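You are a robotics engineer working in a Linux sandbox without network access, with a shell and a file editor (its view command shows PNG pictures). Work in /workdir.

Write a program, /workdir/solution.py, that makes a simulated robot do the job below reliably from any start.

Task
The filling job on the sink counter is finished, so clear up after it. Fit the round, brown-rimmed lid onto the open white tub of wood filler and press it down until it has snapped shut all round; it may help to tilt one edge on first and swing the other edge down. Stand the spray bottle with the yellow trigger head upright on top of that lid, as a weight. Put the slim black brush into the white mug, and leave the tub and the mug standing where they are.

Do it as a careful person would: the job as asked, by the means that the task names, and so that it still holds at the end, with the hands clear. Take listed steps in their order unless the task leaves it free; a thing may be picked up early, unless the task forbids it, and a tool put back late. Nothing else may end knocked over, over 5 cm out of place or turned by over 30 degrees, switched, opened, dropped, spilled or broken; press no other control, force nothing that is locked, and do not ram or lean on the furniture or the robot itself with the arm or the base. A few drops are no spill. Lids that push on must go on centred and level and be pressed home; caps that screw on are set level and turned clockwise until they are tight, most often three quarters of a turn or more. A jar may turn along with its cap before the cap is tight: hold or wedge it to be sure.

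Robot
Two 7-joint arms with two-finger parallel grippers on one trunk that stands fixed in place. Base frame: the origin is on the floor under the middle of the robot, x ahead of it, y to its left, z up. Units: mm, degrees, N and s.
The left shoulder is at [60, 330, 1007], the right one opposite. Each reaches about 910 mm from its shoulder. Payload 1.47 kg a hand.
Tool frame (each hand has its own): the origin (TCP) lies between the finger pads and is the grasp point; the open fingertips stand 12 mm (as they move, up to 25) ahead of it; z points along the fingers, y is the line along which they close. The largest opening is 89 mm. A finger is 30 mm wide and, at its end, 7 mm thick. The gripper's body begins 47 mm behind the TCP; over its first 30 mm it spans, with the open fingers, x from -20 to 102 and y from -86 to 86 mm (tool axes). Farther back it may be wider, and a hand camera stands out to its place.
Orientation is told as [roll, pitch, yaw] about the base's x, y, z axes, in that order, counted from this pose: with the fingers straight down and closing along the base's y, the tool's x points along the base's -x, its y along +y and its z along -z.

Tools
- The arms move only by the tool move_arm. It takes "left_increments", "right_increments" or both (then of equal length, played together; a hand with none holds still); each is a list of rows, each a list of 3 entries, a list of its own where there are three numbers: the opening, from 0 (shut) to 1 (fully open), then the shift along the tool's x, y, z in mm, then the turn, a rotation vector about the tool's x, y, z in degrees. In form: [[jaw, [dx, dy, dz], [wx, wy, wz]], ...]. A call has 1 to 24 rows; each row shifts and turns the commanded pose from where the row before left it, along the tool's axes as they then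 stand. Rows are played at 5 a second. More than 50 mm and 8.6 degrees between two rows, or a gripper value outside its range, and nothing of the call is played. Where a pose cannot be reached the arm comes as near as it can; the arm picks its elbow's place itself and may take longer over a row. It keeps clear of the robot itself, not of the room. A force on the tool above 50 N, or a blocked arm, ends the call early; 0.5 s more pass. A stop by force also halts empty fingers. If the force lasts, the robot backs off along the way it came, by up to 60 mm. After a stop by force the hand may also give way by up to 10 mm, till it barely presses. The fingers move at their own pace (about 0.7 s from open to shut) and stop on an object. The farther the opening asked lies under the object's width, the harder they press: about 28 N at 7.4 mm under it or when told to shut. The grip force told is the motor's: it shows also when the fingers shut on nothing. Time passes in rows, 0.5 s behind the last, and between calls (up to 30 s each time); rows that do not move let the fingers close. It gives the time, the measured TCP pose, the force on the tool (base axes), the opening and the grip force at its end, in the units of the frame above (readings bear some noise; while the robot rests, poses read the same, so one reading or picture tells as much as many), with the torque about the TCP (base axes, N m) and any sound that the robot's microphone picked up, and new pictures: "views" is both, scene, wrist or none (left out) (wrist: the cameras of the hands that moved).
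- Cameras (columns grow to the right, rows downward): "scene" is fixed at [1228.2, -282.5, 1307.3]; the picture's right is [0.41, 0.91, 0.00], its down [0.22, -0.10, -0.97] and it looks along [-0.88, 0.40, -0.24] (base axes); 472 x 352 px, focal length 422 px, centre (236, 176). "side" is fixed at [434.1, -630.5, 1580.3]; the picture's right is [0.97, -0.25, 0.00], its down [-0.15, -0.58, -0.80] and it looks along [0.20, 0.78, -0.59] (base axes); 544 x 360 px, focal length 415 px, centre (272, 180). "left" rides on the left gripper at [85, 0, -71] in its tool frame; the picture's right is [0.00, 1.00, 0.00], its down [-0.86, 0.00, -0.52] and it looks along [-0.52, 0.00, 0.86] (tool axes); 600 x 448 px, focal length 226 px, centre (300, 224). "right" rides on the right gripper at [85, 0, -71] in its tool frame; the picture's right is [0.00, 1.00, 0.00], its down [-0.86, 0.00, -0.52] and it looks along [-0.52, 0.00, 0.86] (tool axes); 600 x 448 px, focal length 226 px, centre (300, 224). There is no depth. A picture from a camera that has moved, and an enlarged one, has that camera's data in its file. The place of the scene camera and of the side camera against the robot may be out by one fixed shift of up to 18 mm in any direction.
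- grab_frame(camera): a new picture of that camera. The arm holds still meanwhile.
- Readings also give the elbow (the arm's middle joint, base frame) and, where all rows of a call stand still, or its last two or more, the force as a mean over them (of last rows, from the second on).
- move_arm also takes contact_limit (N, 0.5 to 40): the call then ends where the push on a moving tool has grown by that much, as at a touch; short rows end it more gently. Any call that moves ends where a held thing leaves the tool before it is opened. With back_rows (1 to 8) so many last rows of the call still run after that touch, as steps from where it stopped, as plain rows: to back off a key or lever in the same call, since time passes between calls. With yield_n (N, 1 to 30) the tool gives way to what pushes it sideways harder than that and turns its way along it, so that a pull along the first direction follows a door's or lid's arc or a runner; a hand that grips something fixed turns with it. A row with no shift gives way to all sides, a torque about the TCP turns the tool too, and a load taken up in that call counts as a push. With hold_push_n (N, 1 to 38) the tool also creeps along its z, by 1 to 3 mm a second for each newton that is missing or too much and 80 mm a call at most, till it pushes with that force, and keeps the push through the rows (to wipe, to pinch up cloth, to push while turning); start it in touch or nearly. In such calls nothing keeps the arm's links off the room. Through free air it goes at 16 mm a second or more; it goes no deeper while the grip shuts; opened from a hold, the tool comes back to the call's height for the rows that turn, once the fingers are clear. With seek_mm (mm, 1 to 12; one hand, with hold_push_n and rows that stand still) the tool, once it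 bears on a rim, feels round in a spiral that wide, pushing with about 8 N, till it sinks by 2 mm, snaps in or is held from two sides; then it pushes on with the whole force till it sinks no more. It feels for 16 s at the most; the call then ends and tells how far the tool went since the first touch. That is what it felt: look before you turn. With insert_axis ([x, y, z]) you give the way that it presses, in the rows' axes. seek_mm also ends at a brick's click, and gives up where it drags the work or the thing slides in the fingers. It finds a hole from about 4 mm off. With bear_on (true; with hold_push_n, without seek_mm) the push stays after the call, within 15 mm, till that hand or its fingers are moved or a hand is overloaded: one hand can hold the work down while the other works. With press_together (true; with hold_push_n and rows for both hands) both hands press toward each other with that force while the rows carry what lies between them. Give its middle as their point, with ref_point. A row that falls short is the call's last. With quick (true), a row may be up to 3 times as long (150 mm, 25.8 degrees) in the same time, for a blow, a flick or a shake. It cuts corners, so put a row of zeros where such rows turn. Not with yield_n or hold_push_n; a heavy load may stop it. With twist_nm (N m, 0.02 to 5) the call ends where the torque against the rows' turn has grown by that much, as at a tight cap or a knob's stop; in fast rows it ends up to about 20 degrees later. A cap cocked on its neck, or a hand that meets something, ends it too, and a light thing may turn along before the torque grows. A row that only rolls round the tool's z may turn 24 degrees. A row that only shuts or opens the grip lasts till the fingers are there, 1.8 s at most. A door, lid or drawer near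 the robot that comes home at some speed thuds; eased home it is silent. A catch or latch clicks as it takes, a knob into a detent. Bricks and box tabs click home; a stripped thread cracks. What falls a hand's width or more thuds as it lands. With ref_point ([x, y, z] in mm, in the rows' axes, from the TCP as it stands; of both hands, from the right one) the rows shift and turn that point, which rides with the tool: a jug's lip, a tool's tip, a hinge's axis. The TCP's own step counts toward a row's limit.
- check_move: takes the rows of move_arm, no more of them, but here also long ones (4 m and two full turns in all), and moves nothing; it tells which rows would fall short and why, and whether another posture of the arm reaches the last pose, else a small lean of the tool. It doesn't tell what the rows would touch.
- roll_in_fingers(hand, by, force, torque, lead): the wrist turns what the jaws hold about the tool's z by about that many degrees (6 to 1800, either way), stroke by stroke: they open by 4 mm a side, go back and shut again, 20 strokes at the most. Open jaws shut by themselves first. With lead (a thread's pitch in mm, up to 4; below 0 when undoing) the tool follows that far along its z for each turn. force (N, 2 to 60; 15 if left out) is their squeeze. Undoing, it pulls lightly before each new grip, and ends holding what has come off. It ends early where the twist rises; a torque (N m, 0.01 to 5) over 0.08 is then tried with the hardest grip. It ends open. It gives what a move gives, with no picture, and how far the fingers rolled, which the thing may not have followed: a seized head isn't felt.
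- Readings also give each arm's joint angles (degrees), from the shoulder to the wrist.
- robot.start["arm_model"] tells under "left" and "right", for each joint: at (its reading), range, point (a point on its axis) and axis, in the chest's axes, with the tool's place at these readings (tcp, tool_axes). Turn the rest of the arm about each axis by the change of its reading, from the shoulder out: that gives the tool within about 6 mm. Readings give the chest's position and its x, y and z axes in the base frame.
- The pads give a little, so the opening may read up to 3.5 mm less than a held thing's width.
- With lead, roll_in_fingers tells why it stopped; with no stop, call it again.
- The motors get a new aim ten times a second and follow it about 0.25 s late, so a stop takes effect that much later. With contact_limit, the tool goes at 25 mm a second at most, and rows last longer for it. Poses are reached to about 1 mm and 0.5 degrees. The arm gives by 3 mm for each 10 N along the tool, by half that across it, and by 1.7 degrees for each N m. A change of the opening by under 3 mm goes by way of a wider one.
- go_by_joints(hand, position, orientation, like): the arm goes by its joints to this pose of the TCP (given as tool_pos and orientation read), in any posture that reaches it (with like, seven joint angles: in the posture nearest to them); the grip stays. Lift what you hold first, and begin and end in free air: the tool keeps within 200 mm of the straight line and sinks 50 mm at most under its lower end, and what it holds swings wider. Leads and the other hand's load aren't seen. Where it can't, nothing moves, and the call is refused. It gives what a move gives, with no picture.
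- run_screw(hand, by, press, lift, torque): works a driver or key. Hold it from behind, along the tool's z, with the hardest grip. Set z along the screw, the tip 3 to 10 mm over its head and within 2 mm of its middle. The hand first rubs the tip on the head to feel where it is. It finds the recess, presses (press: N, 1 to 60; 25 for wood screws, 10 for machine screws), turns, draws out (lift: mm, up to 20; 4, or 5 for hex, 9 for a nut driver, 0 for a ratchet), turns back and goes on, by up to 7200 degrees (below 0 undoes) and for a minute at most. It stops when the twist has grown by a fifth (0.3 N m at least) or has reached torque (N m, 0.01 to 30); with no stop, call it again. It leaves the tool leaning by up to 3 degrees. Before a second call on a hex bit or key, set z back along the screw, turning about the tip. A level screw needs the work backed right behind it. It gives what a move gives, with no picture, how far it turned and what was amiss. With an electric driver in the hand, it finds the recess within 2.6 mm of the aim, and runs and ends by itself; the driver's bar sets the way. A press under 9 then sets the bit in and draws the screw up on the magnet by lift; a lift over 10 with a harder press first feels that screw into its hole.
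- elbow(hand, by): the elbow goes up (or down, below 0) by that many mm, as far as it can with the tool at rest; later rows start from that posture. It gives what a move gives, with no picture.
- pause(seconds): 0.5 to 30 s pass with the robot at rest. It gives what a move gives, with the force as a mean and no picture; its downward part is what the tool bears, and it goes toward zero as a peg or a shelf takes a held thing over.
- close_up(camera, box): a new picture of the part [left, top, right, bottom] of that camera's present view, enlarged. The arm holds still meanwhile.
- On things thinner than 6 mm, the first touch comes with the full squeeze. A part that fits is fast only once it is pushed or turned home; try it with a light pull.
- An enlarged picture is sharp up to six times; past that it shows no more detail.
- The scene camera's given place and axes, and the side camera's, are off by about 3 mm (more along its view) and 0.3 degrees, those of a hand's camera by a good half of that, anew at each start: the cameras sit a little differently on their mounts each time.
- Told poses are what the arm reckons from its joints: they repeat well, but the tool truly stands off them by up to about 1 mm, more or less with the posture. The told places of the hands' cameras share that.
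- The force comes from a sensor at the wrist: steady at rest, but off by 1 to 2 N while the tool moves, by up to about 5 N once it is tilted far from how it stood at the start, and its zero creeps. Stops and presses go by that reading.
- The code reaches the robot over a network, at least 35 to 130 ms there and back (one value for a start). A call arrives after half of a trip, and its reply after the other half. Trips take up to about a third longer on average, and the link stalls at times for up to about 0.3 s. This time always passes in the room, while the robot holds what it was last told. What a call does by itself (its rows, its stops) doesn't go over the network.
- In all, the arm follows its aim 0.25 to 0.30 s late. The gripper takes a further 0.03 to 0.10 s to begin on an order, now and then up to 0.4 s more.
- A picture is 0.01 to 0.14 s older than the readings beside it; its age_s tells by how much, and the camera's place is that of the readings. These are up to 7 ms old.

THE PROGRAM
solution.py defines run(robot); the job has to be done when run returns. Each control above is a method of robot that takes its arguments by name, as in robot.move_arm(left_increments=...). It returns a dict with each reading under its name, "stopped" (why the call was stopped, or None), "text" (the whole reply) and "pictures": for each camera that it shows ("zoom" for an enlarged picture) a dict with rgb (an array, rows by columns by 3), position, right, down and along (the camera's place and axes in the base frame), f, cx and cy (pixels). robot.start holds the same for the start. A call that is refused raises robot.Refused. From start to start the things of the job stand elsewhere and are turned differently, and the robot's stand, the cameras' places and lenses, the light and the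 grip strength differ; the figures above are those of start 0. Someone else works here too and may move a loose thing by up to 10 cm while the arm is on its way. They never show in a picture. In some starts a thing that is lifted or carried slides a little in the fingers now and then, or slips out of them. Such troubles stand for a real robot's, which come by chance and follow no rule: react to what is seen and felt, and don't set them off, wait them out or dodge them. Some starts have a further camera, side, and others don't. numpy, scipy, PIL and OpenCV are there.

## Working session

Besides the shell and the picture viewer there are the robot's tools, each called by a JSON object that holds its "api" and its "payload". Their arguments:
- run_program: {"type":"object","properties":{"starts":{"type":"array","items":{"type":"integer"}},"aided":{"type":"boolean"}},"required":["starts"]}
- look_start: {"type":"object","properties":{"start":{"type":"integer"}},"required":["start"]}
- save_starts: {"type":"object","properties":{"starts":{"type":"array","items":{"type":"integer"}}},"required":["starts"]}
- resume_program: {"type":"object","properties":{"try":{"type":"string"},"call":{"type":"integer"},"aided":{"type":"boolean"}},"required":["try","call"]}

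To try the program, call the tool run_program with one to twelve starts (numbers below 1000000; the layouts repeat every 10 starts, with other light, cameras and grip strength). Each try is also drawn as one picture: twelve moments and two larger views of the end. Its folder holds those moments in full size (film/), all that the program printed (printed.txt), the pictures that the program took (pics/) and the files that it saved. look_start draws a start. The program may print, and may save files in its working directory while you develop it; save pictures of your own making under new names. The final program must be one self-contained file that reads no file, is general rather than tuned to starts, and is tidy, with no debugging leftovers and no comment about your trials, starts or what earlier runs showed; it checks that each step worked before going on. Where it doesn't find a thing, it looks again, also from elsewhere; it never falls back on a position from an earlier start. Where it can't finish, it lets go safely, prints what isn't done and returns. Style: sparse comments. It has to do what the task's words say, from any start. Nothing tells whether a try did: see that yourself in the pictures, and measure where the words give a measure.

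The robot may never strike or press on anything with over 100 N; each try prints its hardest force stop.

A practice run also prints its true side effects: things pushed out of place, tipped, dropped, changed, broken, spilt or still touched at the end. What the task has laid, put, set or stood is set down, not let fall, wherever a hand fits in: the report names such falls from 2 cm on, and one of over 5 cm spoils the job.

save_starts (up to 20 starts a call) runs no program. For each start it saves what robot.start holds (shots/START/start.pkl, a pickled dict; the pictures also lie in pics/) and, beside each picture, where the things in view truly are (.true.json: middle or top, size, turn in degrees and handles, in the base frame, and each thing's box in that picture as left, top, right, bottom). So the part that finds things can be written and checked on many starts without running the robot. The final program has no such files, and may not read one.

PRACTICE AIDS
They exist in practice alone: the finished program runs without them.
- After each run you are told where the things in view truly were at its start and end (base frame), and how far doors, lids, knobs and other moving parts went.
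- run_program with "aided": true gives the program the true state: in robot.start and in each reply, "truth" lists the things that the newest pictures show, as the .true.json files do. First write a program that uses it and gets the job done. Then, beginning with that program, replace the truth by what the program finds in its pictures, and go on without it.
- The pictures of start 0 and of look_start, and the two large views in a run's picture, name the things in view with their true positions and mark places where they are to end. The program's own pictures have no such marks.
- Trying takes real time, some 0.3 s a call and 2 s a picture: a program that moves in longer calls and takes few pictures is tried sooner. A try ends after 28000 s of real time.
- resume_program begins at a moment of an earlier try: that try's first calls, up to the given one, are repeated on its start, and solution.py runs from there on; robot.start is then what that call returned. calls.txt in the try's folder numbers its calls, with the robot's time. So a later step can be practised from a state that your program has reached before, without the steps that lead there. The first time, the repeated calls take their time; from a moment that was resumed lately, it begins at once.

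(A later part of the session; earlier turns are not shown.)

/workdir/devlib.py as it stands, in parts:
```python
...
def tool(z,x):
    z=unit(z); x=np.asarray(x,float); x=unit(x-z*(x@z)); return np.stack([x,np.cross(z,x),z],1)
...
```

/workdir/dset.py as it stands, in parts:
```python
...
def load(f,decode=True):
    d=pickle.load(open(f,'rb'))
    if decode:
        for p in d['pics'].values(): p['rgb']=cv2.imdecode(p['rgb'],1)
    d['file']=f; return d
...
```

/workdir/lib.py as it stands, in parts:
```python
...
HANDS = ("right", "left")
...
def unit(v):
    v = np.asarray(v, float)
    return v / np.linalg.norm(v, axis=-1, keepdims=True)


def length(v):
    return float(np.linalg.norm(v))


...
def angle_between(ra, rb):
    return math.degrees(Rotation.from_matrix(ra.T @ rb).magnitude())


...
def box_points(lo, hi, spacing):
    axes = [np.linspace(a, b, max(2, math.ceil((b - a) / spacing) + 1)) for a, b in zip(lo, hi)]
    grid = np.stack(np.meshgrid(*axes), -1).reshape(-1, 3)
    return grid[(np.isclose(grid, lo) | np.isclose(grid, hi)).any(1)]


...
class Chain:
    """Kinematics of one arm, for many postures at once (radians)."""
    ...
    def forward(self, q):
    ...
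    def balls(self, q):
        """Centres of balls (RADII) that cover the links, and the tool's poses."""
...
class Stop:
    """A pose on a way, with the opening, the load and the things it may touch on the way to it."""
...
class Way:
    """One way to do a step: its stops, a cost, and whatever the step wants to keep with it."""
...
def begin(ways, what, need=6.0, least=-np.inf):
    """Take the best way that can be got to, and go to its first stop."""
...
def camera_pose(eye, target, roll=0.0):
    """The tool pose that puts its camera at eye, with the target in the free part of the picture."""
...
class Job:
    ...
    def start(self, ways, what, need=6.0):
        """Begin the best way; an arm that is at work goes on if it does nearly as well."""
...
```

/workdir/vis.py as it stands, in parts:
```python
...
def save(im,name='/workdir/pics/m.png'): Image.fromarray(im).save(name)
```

```bash
cd /workdir; for r in runs/066_*; do echo == $r; cut -c1-330 $r/log.txt | sed 's/\.  */ /g; s/  */ /g'; done
```

```text
== runs/066_start93
OFF left [ 94 7 -26 116 78 -30 99.] [127 28 -33 136 79 -71 74.] [ -5 -89 90 155 19 -4 160.] [ 261 -106 1033.] 3.4 s
REFUSED left [ 49 9 51 140 -94 96 56.] [ 54 35 37 114 -114 97 49.] [ 328 -216 950.] it found no way there; nothing moved
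OFF right [-32 42 79 130 -19 -40 -27.] [-59 64 98 129 -32 -10 -26.] [-58 65 110 128 38 -10 -89.] [ 570 -22 1167.] 2.3 s
OFF right [-58 65 110 128 38 -10 -89.] [-85 87 116 128 -44 21 -25.] [ -75 25 67 102 -101 -59 66.] [ 570 -250 1246.] 3.9 s
REFUSED left [ 29 0 36 112 -60 100 76.] [ 49 22 51 120 -104 100 43.] [ 261 -189 1041.] it found no way there; nothing moved
17 pinch the left hand did not get there (out of reach)
REFUSED left [ 51 19 47 120 -100 99 45.] [ 28 6 39 106 -59 98 80.] [ 427 36 1092.] it found no way there; nothing moved
stuck the left hand did not get there (out of reach)
REFUSED left [ 46 16 45 117 -91 99 53.] [ 25 13 37 109 -105 54 28.] [ 511 -152 1095.] it found no way there; nothing moved
18 hooked the left hand did not get there (out of reach)
REFUSED left [ 60 10 37 130 -97 92 48.] [ 62 33 28 114 -110 93 51.] [ 328 -216 950.] it found no way there; nothing moved
REFUSED left [ 33 53 64 116 -133 115 40.] [ 24 42 76 116 -126 110 30.] [ 326 -212 1063.] it found no way there; nothing moved
26 hooked the left hand did not get there (out of reach)
REFUSED left [ 33 52 65 116 -132 115 39.] [ 20 32 93 120 -113 117 26.] [ 237 -171 1145.] it found no way there; nothing moved
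stuck the left hand did not get there (out of reach)
REFUSED left [ 33 52 64 116 -132 115 39.] [ 24 40 86 130 -114 123 40.] [ 238 -143 1043.] it found no way there; nothing moved
27 press the left hand did not get there (out of reach)
OFF right [-12 3 30 116 -9 4 44.] [-20 26 57 127 -33 -47 1.] [-34 62 96 131 7 -38 -66.] [ 524 93 1129.] 3.3 s
REFUSED left [ 8 1 51 105 -52 108 74.] [ 45 16 57 124 -99 100 43.] [ 241 -165 1056.] it found no way there; nothing moved
REFUSED left [ 39 19 64 124 -101 103 42.] [ 49 38 44 114 -117 101 48.] [ 328 -216 950.] it found no way there; nothing moved
41 pinch the left hand did not get there (out of reach)
== runs/066_start94
1 pinch no free way to pinch
REFUSED right [-62 -19 11 59 16 129 145.] [-44 -29 12 90 -30 91 142.] [ 287 -587 1383.] it found no way there; nothing moved
OFF right [-65 -33 21 90 -19 87 134.] [-27 -40 13 120 -77 53 139.] [ 75 49 -136 86 -176 -40 -92.] [ 408 -532 1415.] 7.7 s
9 pinch no free way to pinch
OFF right [ 22 -15 -53 133 89 72 -125.] [ 3 -50 -60 126 50 68 -94.] [ -12 -34 -56 124 63 82 -102.] [ 335 -611 1246.] 1.6 s
17 pinch no free way to pinch
OFF right [-54 -48 26 126 -32 51 -94.] [-75 -62 38 131 -70 7 -67.] [-63 -54 36 129 -84 19 -60.] [ 485 -439 1367.] 1.8 s
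25 pinch no free way to pinch
OFF right [-15 -46 48 139 -64 60 105.] [-58 -69 37 143 -80 8 117.] [-33 -54 30 142 -94 32 119.] [ 467 -378 1292.] 1.5 s
OFF right [-33 -54 30 142 -94 32 119.] [ -90 -80 22 146 -108 -32 136.] [-27 -68 8 157 -82 30 89.] [ 364 -493 1246.] 1.5 s
OFF right [ -22 -18 9 125 3 73 -115.] [ -13 -69 10 155 -48 39 -101.] [-13 -41 27 133 125 -50 99.] [ 375 -422 1223.] 5.5 s
33 pinch no free way to pinch
OFF right [ -21 -18 8 126 3 72 -115.] [ -11 -63 15 138 -41 51 -107.] [-15 -35 30 110 133 -62 85.] [ 370 -380 1313.] 5.1 s
OFF right [-15 -35 30 110 133 -62 85.] [-47 -57 32 144 -47 17 -91.] [-14 -45 15 140 -77 41 -74.] [ 472 -408 1258.] 5.0 s
41 pinch no free way to pinch
== runs/066_start95
OFF left [ -2 15 50 76 13 29 -63.] [-30 -12 74 106 46 -6 -42.] [-41 -20 80 100 77 2 -65.] [ 525 -101 1331.] 2.1 s
OFF left [-99 -64 79 75 66 73 3.] [-87 -65 75 85 64 40 2.] [-85 -54 84 86 46 31 10.] [ 675 -13 1235.] 1.7 s
REFUSED left [ 92 -9 8 139 -88 90 40.] [ 87 28 -2 115 -101 80 54.] [ 333 -208 950.] it found no way there; nothing moved
OFF left [ -2 14 51 76 12 31 -62.] [-30 -15 74 106 46 -3 -41.] [-41 -25 78 101 78 6 -63.] [ 511 -113 1328.] 2.3 s
OFF left [-41 -25 78 101 78 6 -63.] [-57 -44 96 136 81 -37 -21.] [-79 -16 124 133 73 -64 -30.] [ 532 151 1129.] 2.2 s
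OFF left [-58 12 122 148 75 -91 -39.] [-37 -0 97 144 33 -60 -3.] [-50 -0 110 144 33 -60 -3.] [ 438 -55 1150.] 1.7 s
OFF right [ 53 9 -20 113 -1 -7 53.] [ 68 3 -26 136 -1 -48 2.] [ 109 60 -106 129 -29 -65 81.] [ 506 69 1169.] 2.5 s
OFF right [ 109 60 -106 129 -29 -65 81.] [ 63 19 -25 123 -4 -51 10.] [ 99 60 -91 119 -19 -60 74.] [ 553 112 1129.] 1.2 s
REFUSED right [-65 -29 35 77 13 101 121.] [-48 -28 54 92 -34 64 115.] [ 546 -276 1375.] it found no way there; nothing moved
OFF right [ 3 -26 6 97 20 68 108.] [ 20 -21 1 104 17 39 69.] [ -4 -22 19 103 31 43 59.] [ 536 -112 1353.] 1.8 s
OFF right [ -4 -22 19 103 31 43 59.] [ 36 -16 -2 112 14 11 29.] [-18 -22 42 107 57 21 -1.] [ 547 -23 1351.] 2.3 s
OFF right [-18 -22 42 107 57 21 -1.] [ 51 -11 -6 119 11 -18 -11.] [128 -23 -57 107 65 -33 -83.] [ 500 64 1347.] 3.7 s
OFF right [128 -23 -57 107 65 -33 -83.] [ 56 18 -17 123 -2 -51 7.] [ 99 64 -93 119 -20 -62 79.] [ 553 112 1129.] 4.0 s
REFUSED left [ 71 11 15 111 -91 95 1.] [ 61 31 28 115 -110 92 52.] [ 333 -208 950.] it found no way there; nothing moved
41 pinch the left hand did not get there (out of reach)
OFF right [-16 -27 4 68 25 115 149.] [-30 -39 24 87 3 65 131.] [ -4 -33 17 86 -20 68 145.] [ 419 -256 1497.] 2.0 s
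OFF right [ -4 -33 17 86 -20 68 145.] [-44 -51 44 105 -20 14 114.] [-68 -31 86 56 138 -47 -58.] [ 466 -81 1510.] 6.0 s
== runs/066_start98
OFF right [-91 -57 84 76 30 68 65.] [-85 -52 49 82 43 98 91.] [-74 -43 53 84 30 91 98.] [ 500 -205 1279.] 1.6 s
OFF right [-10 -40 1 94 21 102 146.] [ -4 -27 4 101 -7 53 116.] [ 52 -33 -27 98 -44 65 139.] [ 523 -338 1376.] 2.3 s
OFF right [ 52 -33 -27 98 -44 65 139.] [ 2 -14 7 107 -36 5 86.] [130 -11 -88 73 113 -40 -79.] [ 627 -195 1392.] 5.1 s
OFF right [130 -11 -88 73 113 -40 -79.] [ 8 -1 10 113 -64 -43 56.] [ 39 -14 -2 114 117 22 -119.] [ 518 35 1284.] 2.6 s
OFF right [ 39 -14 -2 114 117 22 -119.] [ 14 15 12 126 -38 -56 20.] [-39 65 100 133 12 -39 -74.] [ 537 59 1129.] 3.4 s
OFF right [-75 -62 59 113 68 75 62.] [-90 -72 65 94 78 68 13.] [-84 -59 75 95 63 55 17.] [ 648 -63 1150.] 2.5 s
REFUSED left [ 69 23 17 124 -118 79 57.] [ 69 11 19 128 -112 76 50.] [ 282 -203 1020.] it found no way there; nothing moved
34 hooked the left hand did not get there (out of reach)
REFUSED left [ 69 20 17 125 -117 78 56.] [ 69 8 20 131 -111 75 50.] [ 278 -191 1030.] it found no way there; nothing moved
stuck the left hand did not get there (out of reach)
REFUSED left [ 69 20 17 125 -117 78 56.] [ 70 18 18 128 -115 79 56.] [ 291 -206 973.] it found no way there; nothing moved
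OFF right [-78 -42 27 83 53 123 123.] [-61 -38 42 99 47 73 82.] [-29 -26 28 101 23 62 96.] [ 533 -217 1302.] 2.3 s
OFF right [-44 -33 58 115 39 22 41.] [-28 -30 73 130 34 -27 -1.] [ 54 -16 -5 121 -122 27 124.] [ 466 75 1248.] 4.0 s
OFF right [ 54 -16 -5 121 -122 27 124.] [-61 -35 104 132 25 -43 17.] [ 55 -3 -6 124 -141 38 147.] [ 505 96 1129.] 1.2 s
REFUSED left [ 40 -12 23 115 -58 86 73.] [ 62 3 32 124 -99 80 37.] [ 256 -185 1111.] it found no way there; nothing moved
41 pinch the left hand did not get there (out of reach)
REFUSED left [ 53 3 41 124 -98 81 38.] [ 55 -4 43 128 -92 82 37.] [ 227 -155 1127.] it found no way there; nothing moved
stuck the left hand did not get there (out of reach)
REFUSED left [ 44 31 32 86 -98 82 21.] [ 51 20 39 97 -88 96 24.] [ 364 -181 1125.] it found no way there; nothing moved
43 press the left hand did not get there (out of reach)
```

```bash
cd /workdir; cat > t_hops.py <<'E'
from devworld import *
import pickle,glob,sys
np.set_printoptions(precision=0,suppress=True,linewidth=200)
H=[]
for r in sorted(sum([glob.glob('runs/%s_*'%p) for p in sys.argv[1:]],[])):
    S=pickle.load(open(r+'/start.pkl','rb')); ch={h:Chain(S,h) for h in HANDS}
    for h,b,l,q,o,t in pickle.load(open(r+'/hops.pkl','rb')):
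        H.append(dict(run=r,hand=h,b=b,l=l,q=q,o=o,chain=ch[h],oc=ch['left' if h=='right' else 'right'],d=999 if q is None else np.degrees(np.abs(q-l).max())))
if __name__=='__main__':
    d=np.array([h['d'] for h in H]); print(np.histogram(d,[0,1,2,4,8,12,20,40,300,1000]))
    L=np.degrees([h['l'] for h in H]); off=(d>8)&(d<999)
    for j in range(7):
        e=np.arange(-180,181,20); a=np.histogram(L[:,j],e)[0]; b=np.histogram(L[off,j],e)[0]
        print(j+1,' '.join('%d:%d/%d'%(x,v,u) for x,u,v in zip(e,a,b) if u))
    for h in H:
        if 8<h['d']:
            c,t,R=h['chain'].balls(h['l'][None]); print(h['hand'][0],'%3d'%h['d'],np.degrees(h['l']),'tcp',t[0],'z',R[0][:,2]*10,'x',R[0][:,0]*10,'elbow',c[0,3],'wrist',c[0,7])
E
python t_hops.py 066
```

```text
(array([224, 196, 195,  51,  12,   6,   8,  20,  20]), array([   0,    1,    2,    4,    8,   12,   20,   40,  300, 1000]))
1 -140:0/4 -120:1/12 -100:10/59 -80:4/60 -60:5/58 -40:9/73 -20:4/100 0:5/86 20:2/104 40:2/92 60:2/41 80:1/28 100:0/11 120:1/4
2 -100:1/1 -80:11/33 -60:9/101 -40:7/209 -20:8/146 0:6/126 20:2/90 40:0/22 60:1/3 80:1/1
3 -140:0/1 -120:0/3 -100:0/6 -80:0/5 -60:2/29 -40:3/42 -20:3/80 0:8/229 20:7/144 40:9/95 60:8/60 80:3/19 100:2/10 120:1/7 140:0/2
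4 40:0/51 60:3/94 80:6/224 100:15/199 120:16/133 140:6/30 160:0/1
5 -160:0/1 -140:0/12 -120:1/65 -100:2/48 -80:3/47 -60:8/70 -40:4/65 -20:6/95 0:4/123 20:4/100 40:7/54 60:5/37 80:2/9 100:0/5 120:0/1
6 -100:0/1 -80:2/5 -60:7/15 -40:3/17 -20:6/21 0:7/27 20:5/54 40:5/70 60:7/146 80:2/188 100:1/144 120:1/42 140:0/2
7 -160:0/12 -140:1/30 -120:2/21 -100:2/27 -80:2/21 -60:2/19 -40:4/20 -20:3/17 0:8/41 20:2/58 40:5/78 60:4/54 80:5/82 100:3/116 120:3/90 140:0/46
l 132 [127.  28. -33. 136.  79. -71.  74.] tcp [ 261. -106. 1033.] z [ 9. -4. -0.] x [ 4.  9. -0.] elbow [ -24.  173. 1246.] wrist [ 27. -24. 960.]
l 999 [  54.   35.   37.  114. -114.   97.   49.] tcp [ 328. -216.  950.] z [10. -2.  0.] x [ -2. -10.   0.] elbow [ 154.  147. 1222.] wrist [  94. -125. 1008.]
r  70 [-59.  64.  98. 129. -32. -10. -26.] tcp [ 570.  -22. 1167.] z [ 4.  9. -0.] x [ 1. -0. 10.] elbow [ 241. -525. 1140.] wrist [ 425. -228. 1111.]
r  91 [-85.  87. 116. 128. -44.  21. -25.] tcp [ 570. -250. 1246.] z [6. 8. 0.] x [ 0. -0. 10.] elbow [ 134. -616. 1045.] wrist [ 404. -436. 1177.]
l 999 [  49.   22.   51.  120. -104.  100.   43.] tcp [ 261. -189. 1041.] z [10. -2. -0.] x [ -2. -10.   0.] elbow [ 120.  199. 1267.] wrist [  28.  -91. 1092.]
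l 999 [ 28.   6.  39. 106. -59.  98.  80.] tcp [ 427.   36. 1092.] z [ 6.  6. -5.] x [ 7. -2.  7.] elbow [ 108.  267. 1294.] wrist [ 240.  -55. 1245.]
l 999 [  25.   13.   37.  109. -105.   54.   28.] tcp [ 511. -152. 1095.] z [10. -2. -2.] x [ -2. -10.   0.] elbow [ 143.  256. 1283.] wrist [ 292.  -45. 1181.]
l 999 [  62.   33.   28.  114. -110.   93.   51.] tcp [ 328. -216.  950.] z [10. -2.  0.] x [ -2. -10.   0.] elbow [ 132.  145. 1229.] wrist [  94. -126. 1009.]
l 999 [  24.   42.   76.  116. -126.  110.   30.] tcp [ 326. -212. 1063.] z [10. -2.  0.] x [ -2. -10.  -0.] elbow [ 225.  199. 1217.] wrist [  94. -105. 1100.]
l 999 [  20.   32.   93.  120. -113.  117.   26.] tcp [ 237. -171. 1145.] z [10. -2.  0.] x [ -2. -10.  -0.] elbow [ 187.  228. 1256.] wrist [   5.  -61. 1177.]
l 999 [  24.   40.   86.  130. -114.  123.   40.] tcp [ 238. -143. 1043.] z [10. -2.  0.] x [ -2. -10.  -0.] elbow [ 211.  204. 1231.] wrist [   5.  -43. 1090.]
r   9 [-21.   3.  40. 116. -12.   4.  47.] tcp [ 676. -116. 1134.] z [ 8.  3. -5.] x [ 6. -4.  7.] elbow [ 126. -320. 1297.] wrist [ 445. -209. 1202.]
r  67 [-20.  26.  57. 127. -33. -47.   1.] tcp [ 524.   93. 1129.] z [5. 9. 0.] x [-0.  0. 10.] elbow [ 219. -340. 1259.] wrist [ 400. -120. 1053.]
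r   8 [-104.   -4.  132.  105.   39.   33.  -71.] tcp [ 601.    9. 1141.] z [ 5.  6. -7.] x [1. 7. 7.] elbow [ 111. -287. 1297.] wrist [ 423. -127. 1270.]
l   8 [ 17.   1.  42. 105. -52. 108.  74.] tcp [ 423.  127. 1125.] z [ 4.  8. -5.] x [ 8. -0.  6.] elbow [  92.  284. 1299.] wrist [ 273.  -17. 1279.]
l 999 [ 45.  16.  57. 124. -99. 100.  43.] tcp [ 241. -165. 1056.] z [10. -2. -0.] x [ -2. -10.  -0.] elbow [ 106.  222. 1281.] wrist [   8.  -67. 1107.]
l 999 [  49.   38.   44.  114. -117.  101.   48.] tcp [ 328. -216.  950.] z [10. -2. -0.] x [ -2. -10.   0.] elbow [ 171.  148. 1215.] wrist [  94. -123. 1007.]
r 999 [-44. -29.  12.  90. -30.  91. 142.] tcp [ 287. -587. 1383.] z [ 0. -7. -7.] x [-10.   0.  -0.] elbow [  -3. -253. 1287.] wrist [ 227. -378. 1522.]
r 230 [-27. -40.  13. 120. -77.  53. 139.] tcp [ 408. -532. 1415.] z [ 4. -9.  0.] x [-8. -3.  5.] elbow [ -68. -251. 1264.] wrist [ 249. -330. 1394.]
r  11 [  80.  -52.  -44.   79.  -48.  132. -133.] tcp [ 361. -530. 1238.] z [ -0.  -0. -10.] x [-8.  6.  0.] elbow [  61. -541. 1217.] wrist [ 288. -547. 1485.]
r  16 [  3. -50. -60. 126.  50.  68. -94.] tcp [ 335. -611. 1246.] z [ 9.  4. -0.] x [ 0.  0. 10.] elbow [-145. -386. 1216.] wrist [  80. -653. 1251.]
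r   8 [-73. -39.  54. 115.  95. -12. -22.] tcp [ 532. -476. 1378.] z [ 8. -6.  1.] x [-5. -5.  7.] elbow [  53. -164. 1254.] wrist [ 379. -276. 1322.]
r  14 [-75. -62.  38. 131. -70.   7. -67.] tcp [ 485. -439. 1367.] z [ 6. -8.  3.] x [  3.  -1. -10.] elbow [  27.  -90. 1179.] wrist [ 280. -289. 1319.]
r   9 [-91. -67.  35. 116. -83.  -4.  10.] tcp [ 487. -412. 1466.] z [ 6. -7.  5.] x [ 8.  5. -3.] elbow [  94.  -79. 1163.] wrist [ 286. -270. 1387.]
r  10 [-33. -52.  59. 126. -49.  55.  93.] tcp [ 461. -174. 1248.] z [ 7. -7.  0.] x [-0.  0. 10.] elbow [ -97. -176. 1208.] wrist [ 231.  -58. 1252.]
r  11 [-26. -57.  53. 141. -53.  48.  98.] tcp [ 445. -232. 1208.] z [ 7. -7.  0.] x [-0. -0. 10.] elbow [-126. -191. 1193.] wrist [ 216. -114. 1217.]
r  25 [-58. -69.  37. 143. -80.   8. 117.] tcp [ 467. -378. 1292.] z [ 7. -7.  2.] x [-2.  1. 10.] elbow [ -49.  -94. 1153.] wrist [ 241. -255. 1269.]
r  63 [ -90.  -80.   22.  146. -108.  -32.  136.] tcp [ 364. -493. 1246.] z [ 6. -8.  0.] x [-0.  0. 10.] elbow [  80.  -50. 1105.] wrist [ 174. -326. 1300.]
r 200 [ -13.  -69.   10.  155.  -48.   39. -101.] tcp [ 375. -422. 1223.] z [ 7. -6. -3.] x [ 0.  4. -9.] elbow [-186. -262. 1160.] wrist [ 148. -305. 1258.]
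r 191 [ -11.  -63.   15.  138.  -41.   51. -107.] tcp [ 370. -380. 1313.] z [ 7. -6. -3.] x [ 0.  4. -9.] elbow [-170. -271. 1186.] wrist [ 144. -259. 1342.]
r  32 [-47. -57.  32. 144. -47.  17. -91.] tcp [ 472. -408. 1258.] z [ 7. -7. -1.] x [  1.   2. -10.] elbow [ -72. -148. 1202.] wrist [ 246. -284. 1264.]
l  30 [-30. -12.  74. 106.  46.  -6. -42.] tcp [ 525. -101. 1331.] z [ 8. -6. -1.] x [ 0. -2. 10.] elbow [  44.  262. 1296.] wrist [ 299.   20. 1299.]
l  17 [-87. -65.  75.  85.  64.  40.   2.] tcp [ 675.  -13. 1235.] z [ 9. -0. -4.] x [ 4. -0.  9.] elbow [  99.   68. 1143.] wrist [ 419.  -10. 1266.]
l   9 [-89. -65.  62.  84.  67.  62.  42.] tcp [ 640.   46. 1262.] z [ 8.  0. -6.] x [4. 7. 6.] elbow [ 101.   74. 1152.] wrist [ 394.   29. 1340.]
l 999 [  87.   28.   -2.  115. -101.   80.   54.] tcp [ 333. -208.  950.] z [10. -2.  0.] x [ -2. -10.  -0.] elbow [  71.  145. 1239.] wrist [  98. -122. 1012.]
l  31 [-30. -15.  74. 106.  46.  -3. -41.] tcp [ 511. -113. 1328.] z [ 8. -6. -1.] x [ 0. -2. 10.] elbow [  33.  256. 1294.] wrist [ 288.   15. 1301.]
l  28 [-57. -44.  96. 136.  81. -37. -21.] tcp [ 532.  151. 1129.] z [10.  3.  0.] x [ 0. -0. 10.] elbow [  -7.  129. 1216.] wrist [ 300.   63. 1058.]
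l  12 [-37.  -0.  97. 144.  33. -60.  -3.] tcp [ 438.  -55. 1150.] z [ 8. -5.  0.] x [ 1.  2. 10.] elbow [  85.  284. 1300.] wrist [ 218.   54. 1070.]
r  79 [ 68.   3. -26. 136.  -1. -48.   2.] tcp [ 506.   69. 1169.] z [7. 7. 0.] x [-0. -0. 10.] elbow [ 105. -281. 1297.] wrist [ 324.  -97. 1093.]
r  65 [ 63.  19. -25. 123.  -4. -51.  10.] tcp [ 553.  112. 1129.] z [7. 7. 0.] x [-0. -0. 10.] elbow [ 144. -214. 1268.] wrist [ 378.  -63. 1054.]
r 999 [-48. -28.  54.  92. -34.  64. 115.] tcp [ 546. -276. 1375.] z [ 6. -7. -4.] x [-4. -7.  6.] elbow [  20. -221. 1281.] wrist [ 329. -148. 1432.]
r  23 [ 20. -21.   1. 104.  17.  39.  69.] tcp [ 536. -112. 1353.] z [ 7.  5. -5.] x [ 6. -8.  0.] elbow [   6. -348. 1299.] wrist [ 314. -228. 1417.]
r  54 [ 36. -16.  -2. 112.  14.  11.  29.] tcp [ 547.  -23. 1351.] z [ 8.  6. -3.] x [ 6. -4.  7.] elbow [  35. -350. 1303.] wrist [ 327. -159. 1347.]
r  77 [ 51. -11.  -6. 119.  11. -18. -11.] tcp [ 500.   64. 1347.] z [7. 7. 0.] x [-0. -0. 10.] elbow [  60. -338. 1305.] wrist [ 306.  -90. 1273.]
r  76 [ 56.  18. -17. 123.  -2. -51.   7.] tcp [ 553.  112. 1129.] z [7. 7. 0.] x [-0.  0. 10.] elbow [ 151. -222. 1269.] wrist [ 375.  -60. 1053.]
l 999 [  61.   31.   28.  115. -110.   92.   52.] tcp [ 333. -208.  950.] z [10. -2. -0.] x [ -2. -10.  -0.] elbow [ 131.  150. 1233.] wrist [  98. -119. 1010.]
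r  26 [-30. -39.  24.  87.   3.  65. 131.] tcp [ 419. -256. 1497.] z [ 9. -2. -4.] x [-4. -8. -4.] elbow [ -56. -239. 1265.] wrist [ 168. -208. 1534.]
r 171 [-44. -51.  44. 105. -20.  14. 114.] tcp [ 466.  -81. 1510.] z [10. -2.  2.] x [-3. -9.  4.] elbow [ -61. -161. 1221.] wrist [ 231. -102. 1407.]
r  11 [-92. -64.  76.  75.  42.  71.  60.] tcp [ 639.  -41. 1150.] z [ 6. -4. -7.] x [ 4. -7.  6.] elbow [ 121.  -73. 1144.] wrist [ 428.   30. 1280.]
r  12 [-85. -52.  49.  82.  43.  98.  91.] tcp [ 500. -205. 1279.] z [ 4. -2. -9.] x [-3. -9.  1.] elbow [  81. -117. 1214.] wrist [ 332. -132. 1460.]
r  11 [-92. -65.  76.  75.  42.  71.  60.] tcp [ 639.  -41. 1150.] z [ 6. -4. -7.] x [ 4. -7.  6.] elbow [ 121.  -73. 1144.] wrist [ 428.   30. 1280.]
r  56 [ -4. -27.   4. 101.  -7.  53. 116.] tcp [ 523. -338. 1376.] z [ 8. -1. -6.] x [-3. -9. -2.] elbow [ -26. -321. 1292.] wrist [ 281. -316. 1462.]
r 165 [  2. -14.   7. 107. -36.   5.  86.] tcp [ 627. -195. 1392.] z [10.  1. -1.] x [ 2. -7.  7.] elbow [  40. -325. 1304.] wrist [ 381. -268. 1363.]
r 180 [  8.  -1.  10. 113. -64. -43.  56.] tcp [ 518.   35. 1284.] z [6. 8. 0.] x [-0. -0. 10.] elbow [ 106. -314. 1301.] wrist [ 435. -206. 1242.]
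r  94 [ 14.  15.  12. 126. -38. -56.  20.] tcp [ 537.   59. 1129.] z [ 6.  8. -0.] x [ 0.  0. 10.] elbow [ 180. -289. 1276.] wrist [ 423. -161. 1058.]
r   9 [-81. -71.  55. 112.  76.  84.  59.] tcp [ 556. -142. 1128.] z [ 5.  1. -8.] x [  1. -10.  -0.] elbow [  62.  -59. 1130.] wrist [ 361. -133. 1298.]
r  15 [-90. -72.  65.  94.  78.  68.  13.] tcp [ 648.  -63. 1150.] z [ 7. -0. -7.] x [ 6. -4.  6.] elbow [ 106.  -57. 1117.] wrist [ 421.  -47. 1271.]
l 999 [  69.   11.   19.  128. -112.   76.   50.] tcp [ 282. -203. 1020.] z [ 9. -4. -0.] x [-4. -9. -0.] elbow [  81.  225. 1285.] wrist [  76.  -59. 1079.]
l 999 [  69.    8.   20.  131. -111.   75.   50.] tcp [ 278. -191. 1030.] z [ 9. -4. -0.] x [-4. -9. -0.] elbow [  75.  241. 1291.] wrist [  72.  -47. 1089.]
l 999 [  70.   18.   18.  128. -115.   79.   56.] tcp [ 291. -206.  973.] z [ 9. -4. -0.] x [-4. -9. -0.] elbow [  92.  194. 1270.] wrist [  82.  -67. 1036.]
r  32 [-61. -38.  42.  99.  47.  73.  82.] tcp [ 533. -217. 1302.] z [ 6.  2. -7.] x [ -0. -10.  -3.] elbow [  18. -183. 1262.] wrist [ 316. -234. 1441.]
r 155 [-28. -30.  73. 130.  34. -27.  -1.] tcp [ 466.   75. 1248.] z [ 9.  4. -0.] x [ 0.  0. 10.] elbow [ -35. -223. 1268.] wrist [ 245.  -34. 1172.]
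r 166 [-61. -35. 104. 132.  25. -43.  17.] tcp [ 505.   96. 1129.] z [9. 4. 0.] x [-0. -0. 10.] elbow [  16. -148. 1239.] wrist [ 294.  -34. 1056.]
l 999 [ 62.   3.  32. 124. -99.  80.  37.] tcp [ 256. -185. 1111.] z [10. -3. -0.] x [ -3. -10.   0.] elbow [  63.  266. 1298.] wrist [  38.  -55. 1157.]
l 999 [ 55.  -4.  43. 128. -92.  82.  37.] tcp [ 227. -155. 1127.] z [10. -3. -0.] x [ -3. -10.   0.] elbow [  41.  295. 1302.] wrist [   6.  -29. 1171.]
l 999 [ 51.  20.  39.  97. -88.  96.  24.] tcp [ 364. -181. 1125.] z [10.  1. -2.] x [  1. -10.  -0.] elbow [ 123.  200. 1267.] wrist [ 121. -146. 1206.]
```

```bash
cd /workdir; cat > t_hops2.py <<'E'
from t_hops import *
def feats(h):
    c=h['chain']; q=np.linspace(h['b'],h['l'],20); tcp,tool,pts,ax=c.forward(q)
    jac=np.concatenate([np.cross(ax,tcp[:,None]-pts)/300,ax],2); sv=np.linalg.svd(jac,compute_uv=False)[:,-1]
    sink=min(tcp[0,2],tcp[-1,2])-tcp[:,2].min(); u=unit(tcp[-1]-tcp[0]+1e-6); dev=np.linalg.norm(np.cross(tcp-tcp[0],u),axis=1).max()
    B=c.balls(q)[0]; O=h['oc'].balls(h['o'][None])[0][0]; ot,oR=h['oc'].forward(h['o'][None])[:2]
    O=np.vstack([O,ot+np.array([[0,0,-115],[0,0,-65],[0,0,0],[92,0,-78]])@oR[0].T]); Ro=np.concatenate([Chain.RADII,[70,75,50,32]])
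    Bf=np.concatenate([B,tcp[:,None]+np.array([[0,0,-115],[0,0,-65],[0,0,0],[92,0,-78]])@tool.transpose(0,2,1)],1)
    g=np.linalg.norm(Bf[:,:,None]-O[None,None],axis=3)-Ro[:,None]-Ro
    return dict(sv=sv[-1]*100,svmin=sv.min()*100,sink=sink,dev=dev,hop=np.degrees(np.abs(h['l']-h['b']).max()),other=g[-1].min(),otherp=g.min(),rot=angle_between(tool[0],tool[-1]),far=length(tcp[-1]-tcp[0]))
F=[feats(h) for h in H]; d=np.array([h['d'] for h in H])
for k in F[0]:
    v=np.array([f[k] for f in F]); e=np.quantile(v,[0,.02,.05,.1,.2,.4,.6,.8,.9,.95,.98,1]); e[-1]+=1e-6
    a=np.histogram(v,e)[0]; b=np.histogram(v[(d>12)&(d<999)],e)[0]; r=np.histogram(v[d==999],e)[0]
    print(k,' '.join('%.0f:%d+%d/%d'%(x,w,z,u) for x,u,w,z in zip(e,a,b,r)))
for h,f in zip(H,F):
    if h['d']>12: print(h['hand'][0],'%3d'%h['d'],np.degrees(h['l']),' '.join('%s %.0f'%kv for kv in f.items()))
E
python t_hops2.py 066
```

```text
sv 3:2+0/15 11:3+0/22 15:2+0/37 18:4+0/73 23:6+3/146 30:9+6/146 35:5+3/146 40:2+1/73 43:1+4/37 45:0+2/22 47:0+1/15
svmin 1:1+0/15 4:9+0/22 11:2+0/37 14:4+0/73 18:4+2/146 26:7+5/146 32:4+7/146 38:1+1/73 40:1+0/37 42:0+2/22 45:1+3/15
sink 0:0+0/0 0:0+0/0 0:0+0/0 0:0+0/0 0:0+0/0 0:0+0/0 0:0+0/0 0:0+0/0 0:30+19/695 2:2+0/22 8:2+1/15
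dev 0:0+1/15 1:0+1/22 1:0+2/37 2:0+1/73 5:1+4/146 10:6+2/146 16:7+5/146 26:7+2/73 35:2+1/37 42:6+1/22 59:5+0/15
hop 2:0+2/15 11:0+4/22 16:0+3/37 25:0+2/73 29:5+0/146 37:5+3/146 42:3+2/146 46:3+3/73 50:3+1/37 51:6+0/22 62:9+0/15
other 28:0+9/15 49:1+5/22 63:0+2/37 84:3+0/73 125:15+2/146 214:7+1/146 288:5+1/146 351:0+0/73 393:1+0/37 432:1+0/22 460:1+0/15
otherp -37:1+6/15 40:0+7/22 46:2+4/37 58:0+1/73 91:11+0/146 176:11+0/146 254:6+2/146 331:1+0/73 373:1+0/37 405:1+0/22 436:0+0/15
rot 0:0+0/15 0:0+4/22 0:1+4/37 0:4+4/73 10:6+1/146 34:6+2/146 48:7+0/146 61:8+1/73 74:2+2/37 85:0+1/22 91:0+1/15
far 8:0+1/15 29:0+0/22 40:0+1/37 54:3+2/73 80:8+2/146 131:8+6/146 174:6+4/146 230:5+1/73 276:2+2/37 329:2+1/22 353:0+0/15
l 132 [127.  28. -33. 136.  79. -71.  74.] sv 35 svmin 12 sink 3 dev 34 hop 41 other 146 otherp 133 rot 70 far 203
l 999 [  54.   35.   37.  114. -114.   97.   49.] sv 43 svmin 28 sink 0 dev 13 hop 26 other 54 otherp 54 rot 0 far 157
r  70 [-59.  64.  98. 129. -32. -10. -26.] sv 32 svmin 32 sink 2 dev 12 hop 30 other 305 otherp 218 rot 8 far 130
r  91 [-85.  87. 116. 128. -44.  21. -25.] sv 35 svmin 29 sink 0 dev 41 hop 83 other 456 otherp 305 rot 11 far 241
l 999 [  49.   22.   51.  120. -104.  100.   43.] sv 34 svmin 34 sink 0 dev 35 hop 44 other 30 otherp 30 rot 82 far 321
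l 999 [ 28.   6.  39. 106. -59.  98.  80.] sv 33 svmin 33 sink 0 dev 23 hop 41 other 142 otherp 54 rot 81 far 261
l 999 [  25.   13.   37.  109. -105.   54.   28.] sv 40 svmin 35 sink 0 dev 16 hop 44 other 178 otherp 55 rot 24 far 180
l 999 [  62.   33.   28.  114. -110.   93.   51.] sv 45 svmin 37 sink 0 dev 7 hop 23 other 54 otherp 52 rot 0 far 130
l 999 [  24.   42.   76.  116. -126.  110.   30.] sv 36 svmin 36 sink 0 dev 4 hop 12 other 54 otherp 44 rot 0 far 113
l 999 [  20.   32.   93.  120. -113.  117.   26.] sv 28 svmin 28 sink 0 dev 17 hop 29 other 50 otherp 42 rot 0 far 215
l 999 [  24.   40.   86.  130. -114.  123.   40.] sv 32 svmin 32 sink 0 dev 6 hop 21 other 44 otherp 41 rot 0 far 146
r  67 [-20.  26.  57. 127. -33. -47.   1.] sv 27 svmin 6 sink 29 dev 48 hop 51 other 251 otherp 251 rot 69 far 259
l 999 [ 45.  16.  57. 124. -99. 100.  43.] sv 29 svmin 27 sink 0 dev 45 hop 47 other 34 otherp 34 rot 96 far 351
l 999 [  49.   38.   44.  114. -117.  101.   48.] sv 42 svmin 27 sink 0 dev 8 hop 21 other 54 otherp 37 rot 1 far 146
r 999 [-44. -29.  12.  90. -30.  91. 142.] sv 34 svmin 22 sink 15 dev 16 hop 47 other 326 otherp 325 rot 46 far 135
r 230 [-27. -40.  13. 120. -77.  53. 139.] sv 41 svmin 33 sink 0 dev 31 hop 58 other 327 otherp 275 rot 65 far 136
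r  16 [  3. -50. -60. 126.  50.  68. -94.] sv 39 svmin 28 sink 0 dev 27 hop 39 other 489 otherp 434 rot 20 far 330
r  14 [-75. -62.  38. 131. -70.   7. -67.] sv 18 svmin 18 sink 0 dev 49 hop 44 other 175 otherp 175 rot 47 far 151
r  25 [-58. -69.  37. 143. -80.   8. 117.] sv 14 svmin 14 sink 0 dev 20 hop 51 other 224 otherp 152 rot 12 far 170
r  63 [ -90.  -80.   22.  146. -108.  -32.  136.] sv 20 svmin 7 sink 0 dev 30 hop 64 other 182 otherp 182 rot 16 far 161
r 200 [ -13.  -69.   10.  155.  -48.   39. -101.] sv 40 svmin 40 sink 0 dev 33 hop 51 other 298 otherp 298 rot 76 far 207
r 191 [ -11.  -63.   15.  138.  -41.   51. -107.] sv 45 svmin 45 sink 0 dev 31 hop 45 other 249 otherp 249 rot 75 far 295
r  32 [-47. -57.  32. 144. -47.  17. -91.] sv 31 svmin 15 sink 0 dev 214 hop 180 other 260 otherp 186 rot 12 far 119
l  30 [-30. -12.  74. 106.  46.  -6. -42.] sv 13 svmin 9 sink 0 dev 45 hop 35 other 110 otherp 108 rot 42 far 65
l  17 [-87. -65.  75.  85.  64.  40.   2.] sv 32 svmin 29 sink 0 dev 10 hop 34 other 131 otherp 131 rot 33 far 133
l 999 [  87.   28.   -2.  115. -101.   80.   54.] sv 47 svmin 45 sink 0 dev 16 hop 38 other 63 otherp 58 rot 0 far 218
l  31 [-30. -15.  74. 106.  46.  -3. -41.] sv 16 svmin 10 sink 0 dev 47 hop 35 other 53 otherp 47 rot 42 far 63
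l  28 [-57. -44.  96. 136.  81. -37. -21.] sv 16 svmin 6 sink 0 dev 43 hop 43 other 206 otherp 53 rot 55 far 331
l  12 [-37.  -0.  97. 144.  33. -60.  -3.] sv 7 svmin 7 sink 0 dev 23 hop 42 other 162 otherp 162 rot 49 far 236
r  79 [ 68.   3. -26. 136.  -1. -48.   2.] sv 24 svmin 6 sink 0 dev 11 hop 51 other 194 otherp 194 rot 57 far 128
r  65 [ 63.  19. -25. 123.  -4. -51.  10.] sv 30 svmin 30 sink 81 dev 92 hop 80 other 209 otherp 193 rot 0 far 75
r 999 [-48. -28.  54.  92. -34.  64. 115.] sv 25 svmin 25 sink 1 dev 33 hop 47 other 259 otherp 259 rot 64 far 161
r  23 [ 20. -21.   1. 104.  17.  39.  69.] sv 37 svmin 36 sink 0 dev 7 hop 39 other 268 otherp 268 rot 47 far 95
r  54 [ 36. -16.  -2. 112.  14.  11.  29.] sv 19 svmin 19 sink 0 dev 11 hop 39 other 205 otherp 205 rot 47 far 89
r  77 [ 51. -11.  -6. 119.  11. -18. -11.] sv 9 svmin 8 sink 0 dev 16 hop 69 other 115 otherp 115 rot 47 far 98
r  76 [ 56.  18. -17. 123.  -2. -51.   7.] sv 30 svmin 15 sink 0 dev 28 hop 89 other 203 otherp 92 rot 0 far 230
l 999 [  61.   31.   28.  115. -110.   92.   52.] sv 45 svmin 44 sink 0 dev 10 hop 50 other 63 otherp 45 rot 35 far 198
r  26 [-30. -39.  24.  87.   3.  65. 131.] sv 30 svmin 27 sink 0 dev 18 hop 51 other 276 otherp 276 rot 56 far 134
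r 171 [-44. -51.  44. 105. -20.  14. 114.] sv 39 svmin 30 sink 0 dev 43 hop 53 other 134 otherp 134 rot 67 far 182
r  12 [-85. -52.  49.  82.  43.  98.  91.] sv 31 svmin 26 sink 0 dev 18 hop 35 other 213 otherp 120 rot 58 far 250
r  56 [ -4. -27.   4. 101.  -7.  53. 116.] sv 36 svmin 36 sink 0 dev 17 hop 48 other 412 otherp 380 rot 55 far 219
r 165 [  2. -14.   7. 107. -36.   5.  86.] sv 14 svmin 14 sink 0 dev 35 hop 60 other 347 otherp 341 rot 69 far 178
r 180 [  8.  -1.  10. 113. -64. -43.  56.] sv 20 svmin 7 sink 0 dev 210 hop 177 other 201 otherp 190 rot 71 far 276
r  94 [ 14.  15.  12. 126. -38. -56.  20.] sv 29 svmin 1 sink 0 dev 175 hop 155 other 273 otherp 201 rot 0 far 157
r  15 [-90. -72.  65.  94.  78.  68.  13.] sv 38 svmin 38 sink 0 dev 12 hop 49 other 203 otherp 203 rot 61 far 124
l 999 [  69.   11.   19.  128. -112.   76.   50.] sv 45 svmin 45 sink 0 dev 1 hop 12 other 37 otherp 37 rot 0 far 76
l 999 [  69.    8.   20.  131. -111.   75.   50.] sv 45 svmin 45 sink 0 dev 1 hop 12 other 41 otherp 41 rot 0 far 71
l 999 [  70.   18.   18.  128. -115.   79.   56.] sv 47 svmin 47 sink 0 dev 0 hop 2 other 46 otherp 46 rot 0 far 15
r  32 [-61. -38.  42.  99.  47.  73.  82.] sv 35 svmin 35 sink 0 dev 15 hop 50 other 311 otherp 304 rot 54 far 162
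r 155 [-28. -30.  73. 130.  34. -27.  -1.] sv 26 svmin 26 sink 0 dev 21 hop 49 other 102 otherp 102 rot 64 far 206
r 166 [-61. -35. 104. 132.  25. -43.  17.] sv 30 svmin 11 sink 0 dev 154 hop 147 other 163 otherp 7 rot 0 far 126
l 999 [ 62.   3.  32. 124. -99.  80.  37.] sv 39 svmin 39 sink 0 dev 30 hop 41 other 42 otherp 42 rot 88 far 295
l 999 [ 55.  -4.  43. 128. -92.  82.  37.] sv 33 svmin 33 sink 0 dev 1 hop 7 other 30 otherp 30 rot 0 far 45
l 999 [ 51.  20.  39.  97. -88.  96.  24.] sv 35 svmin 35 sink 0 dev 6 hop 14 other 28 otherp 28 rot 0 far 154
```

View /workdir/runs/066_start94/film.png

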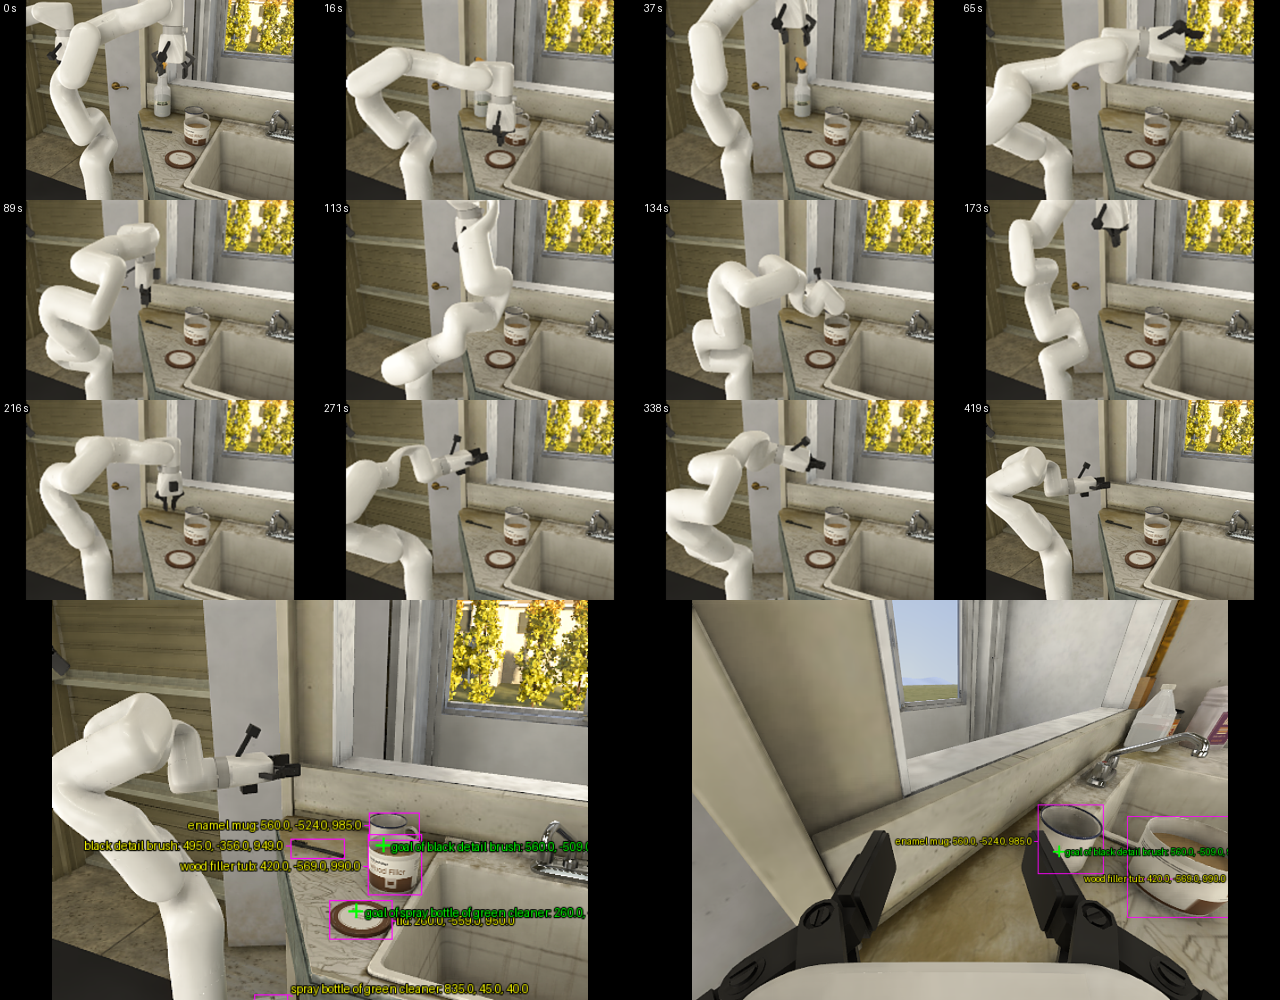

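```bash
cd /workdir; python - <<'E'
from PIL import Image
import glob,json
ims=[]
for s in sorted(glob.glob('shots/*/pics/000_scene.json')):
    j=json.load(open(s)); 
    ims.append((s,j))
import numpy as np
out=[]
for s,j in ims:
    for cam in('scene','side'):
        try: j=json.load(open(s.replace('scene',cam)))
        except: continue
        k=j if 'position' in j else list(j.values())[0]
        p=np.array([0,0,1600.])-k['position']; z=p@k['along']; u=p@k['right']/z*k['f']/k['cx']; v=p@k['down']/z*k['f']/k['cy']
        if z>0 and abs(u)<1 and abs(v)<1: out.append((max(abs(u),abs(v)),s.replace('scene',cam).replace('.json','.png')))
out.sort(); print(len(ims),out[:8])
W=Image.new('RGB',(1200,800))
for i,(_,f) in enumerate(out[:4]): W.paste(Image.open(f).resize((600,400)),(i%2*600,i//2*400))
W.save('pics/m.png')
E
```

```text
20 []
```

View /workdir/pics/m.png

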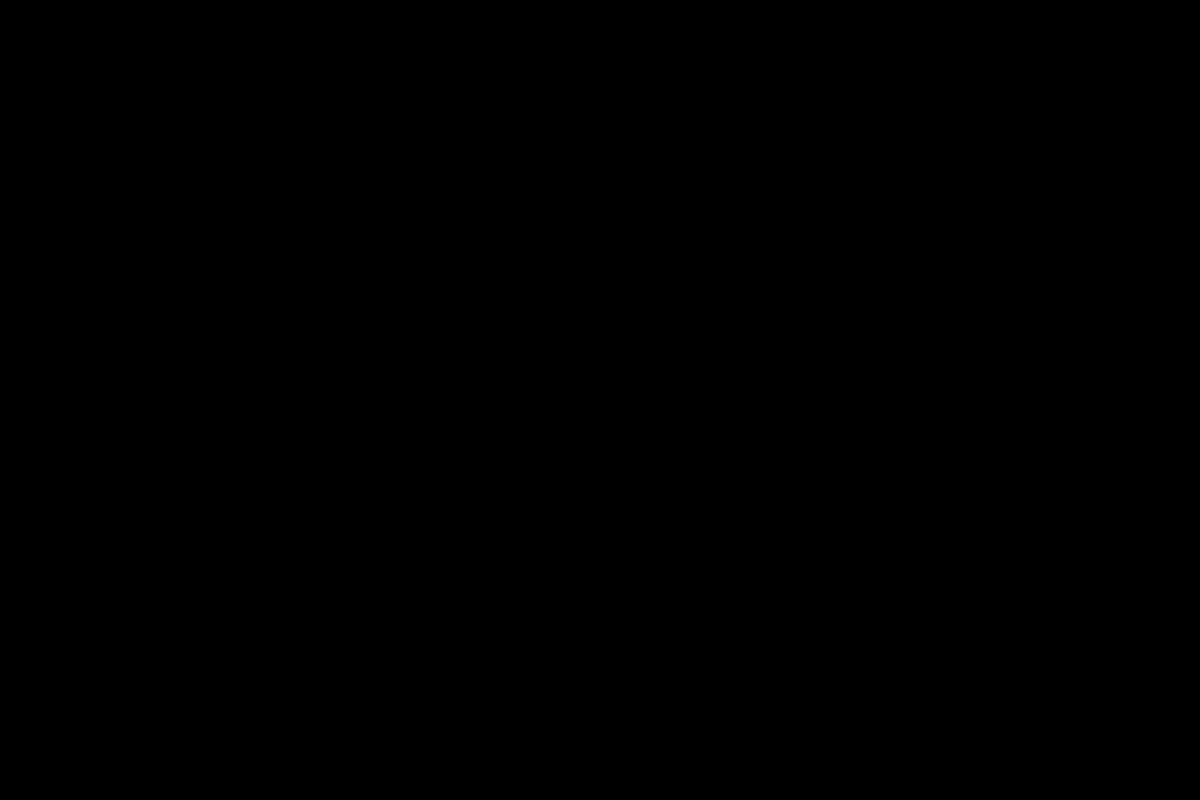

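```bash
cd /workdir; cat > solution.py <<'E'
import sys; sys.path.insert(0,'/workdir')
from devlog import *
import lib
def run(robot):
    job=lib.Job(robot); arm=job.arms[1]
    for eye,t in (((380,330,1550),(-100,-60,1500)),((250,450,1700),(-100,-60,1400))):
        ways=[Way(arm,[Stop(*camera_pose(np.array(eye)+d,np.array(t,float),r),89)]) for r in range(-90,91,30) for d in box_points((-60,-60,-60),(60,60,60),60)]
        try: begin(ways,'look',20); robot.grab_frame(camera='left')
        except Failed as e: print(e)
E
```

```text
(no output)
```

{"api": "run_program", "payload": {"starts": [93], "aided": true}}

```text
start 93: the program ran to its end; ended at 7 s after 5 calls; force stops 0; side effects: none; picture: runs/067_start93/film.png
truly, at the start (base frame, mm): wood filler tub middle [624.0, -172.0, 990.0], turned 120.0 degrees; spray bottle of green cleaner middle [572.0, 175.0, 1064.0], turned -45.0 degrees; lid middle [490.0, -245.0, 950.0], turned -45.0 degrees; black detail brush middle [549.0, 35.0, 949.0], turned -92.0 degrees; enamel mug middle [740.0, -36.0, 985.0], turned 87.0 degrees; spray trigger middle [552.0, 195.0, 1196.0], turned to -0.0 degrees (shut 0.0, open 18.0); spray head middle [567.0, 180.0, 1100.0], turned -45.0 degrees
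truly, at the end (base frame, mm): wood filler tub middle [624.0, -172.0, 990.0], turned 120.0 degrees; spray bottle of green cleaner middle [572.0, 175.0, 1064.0], turned -45.0 degrees; lid middle [490.0, -245.0, 950.0], turned -45.0 degrees; black detail brush middle [549.0, 35.0, 949.0], turned -92.0 degrees; enamel mug middle [740.0, -36.0, 985.0], turned 87.0 degrees; spray head middle [567.0, 180.0, 1100.0], turned -45.0 degrees; spray trigger middle [552.0, 195.0, 1196.0], turned to -0.0 degrees (shut 0.0, open 18.0)
truly, parts that move: spray trigger turns from 0 (shut) to 18 (open) degrees: -0 at the start, -0 to -0 on the way, -0 at the end
no free way to look
```

```bash
cd /workdir; ls runs/067_start93/pics; cp runs/067_start93/pics/*left.png pics/m.png
```

```text
000_left.json
000_left.png
000_right.json
000_right.png
000_scene.json
000_scene.png
000_side.json
000_side.png
006_left.json
006_left.pngcp: target 'pics/m.png': Not a directory
```

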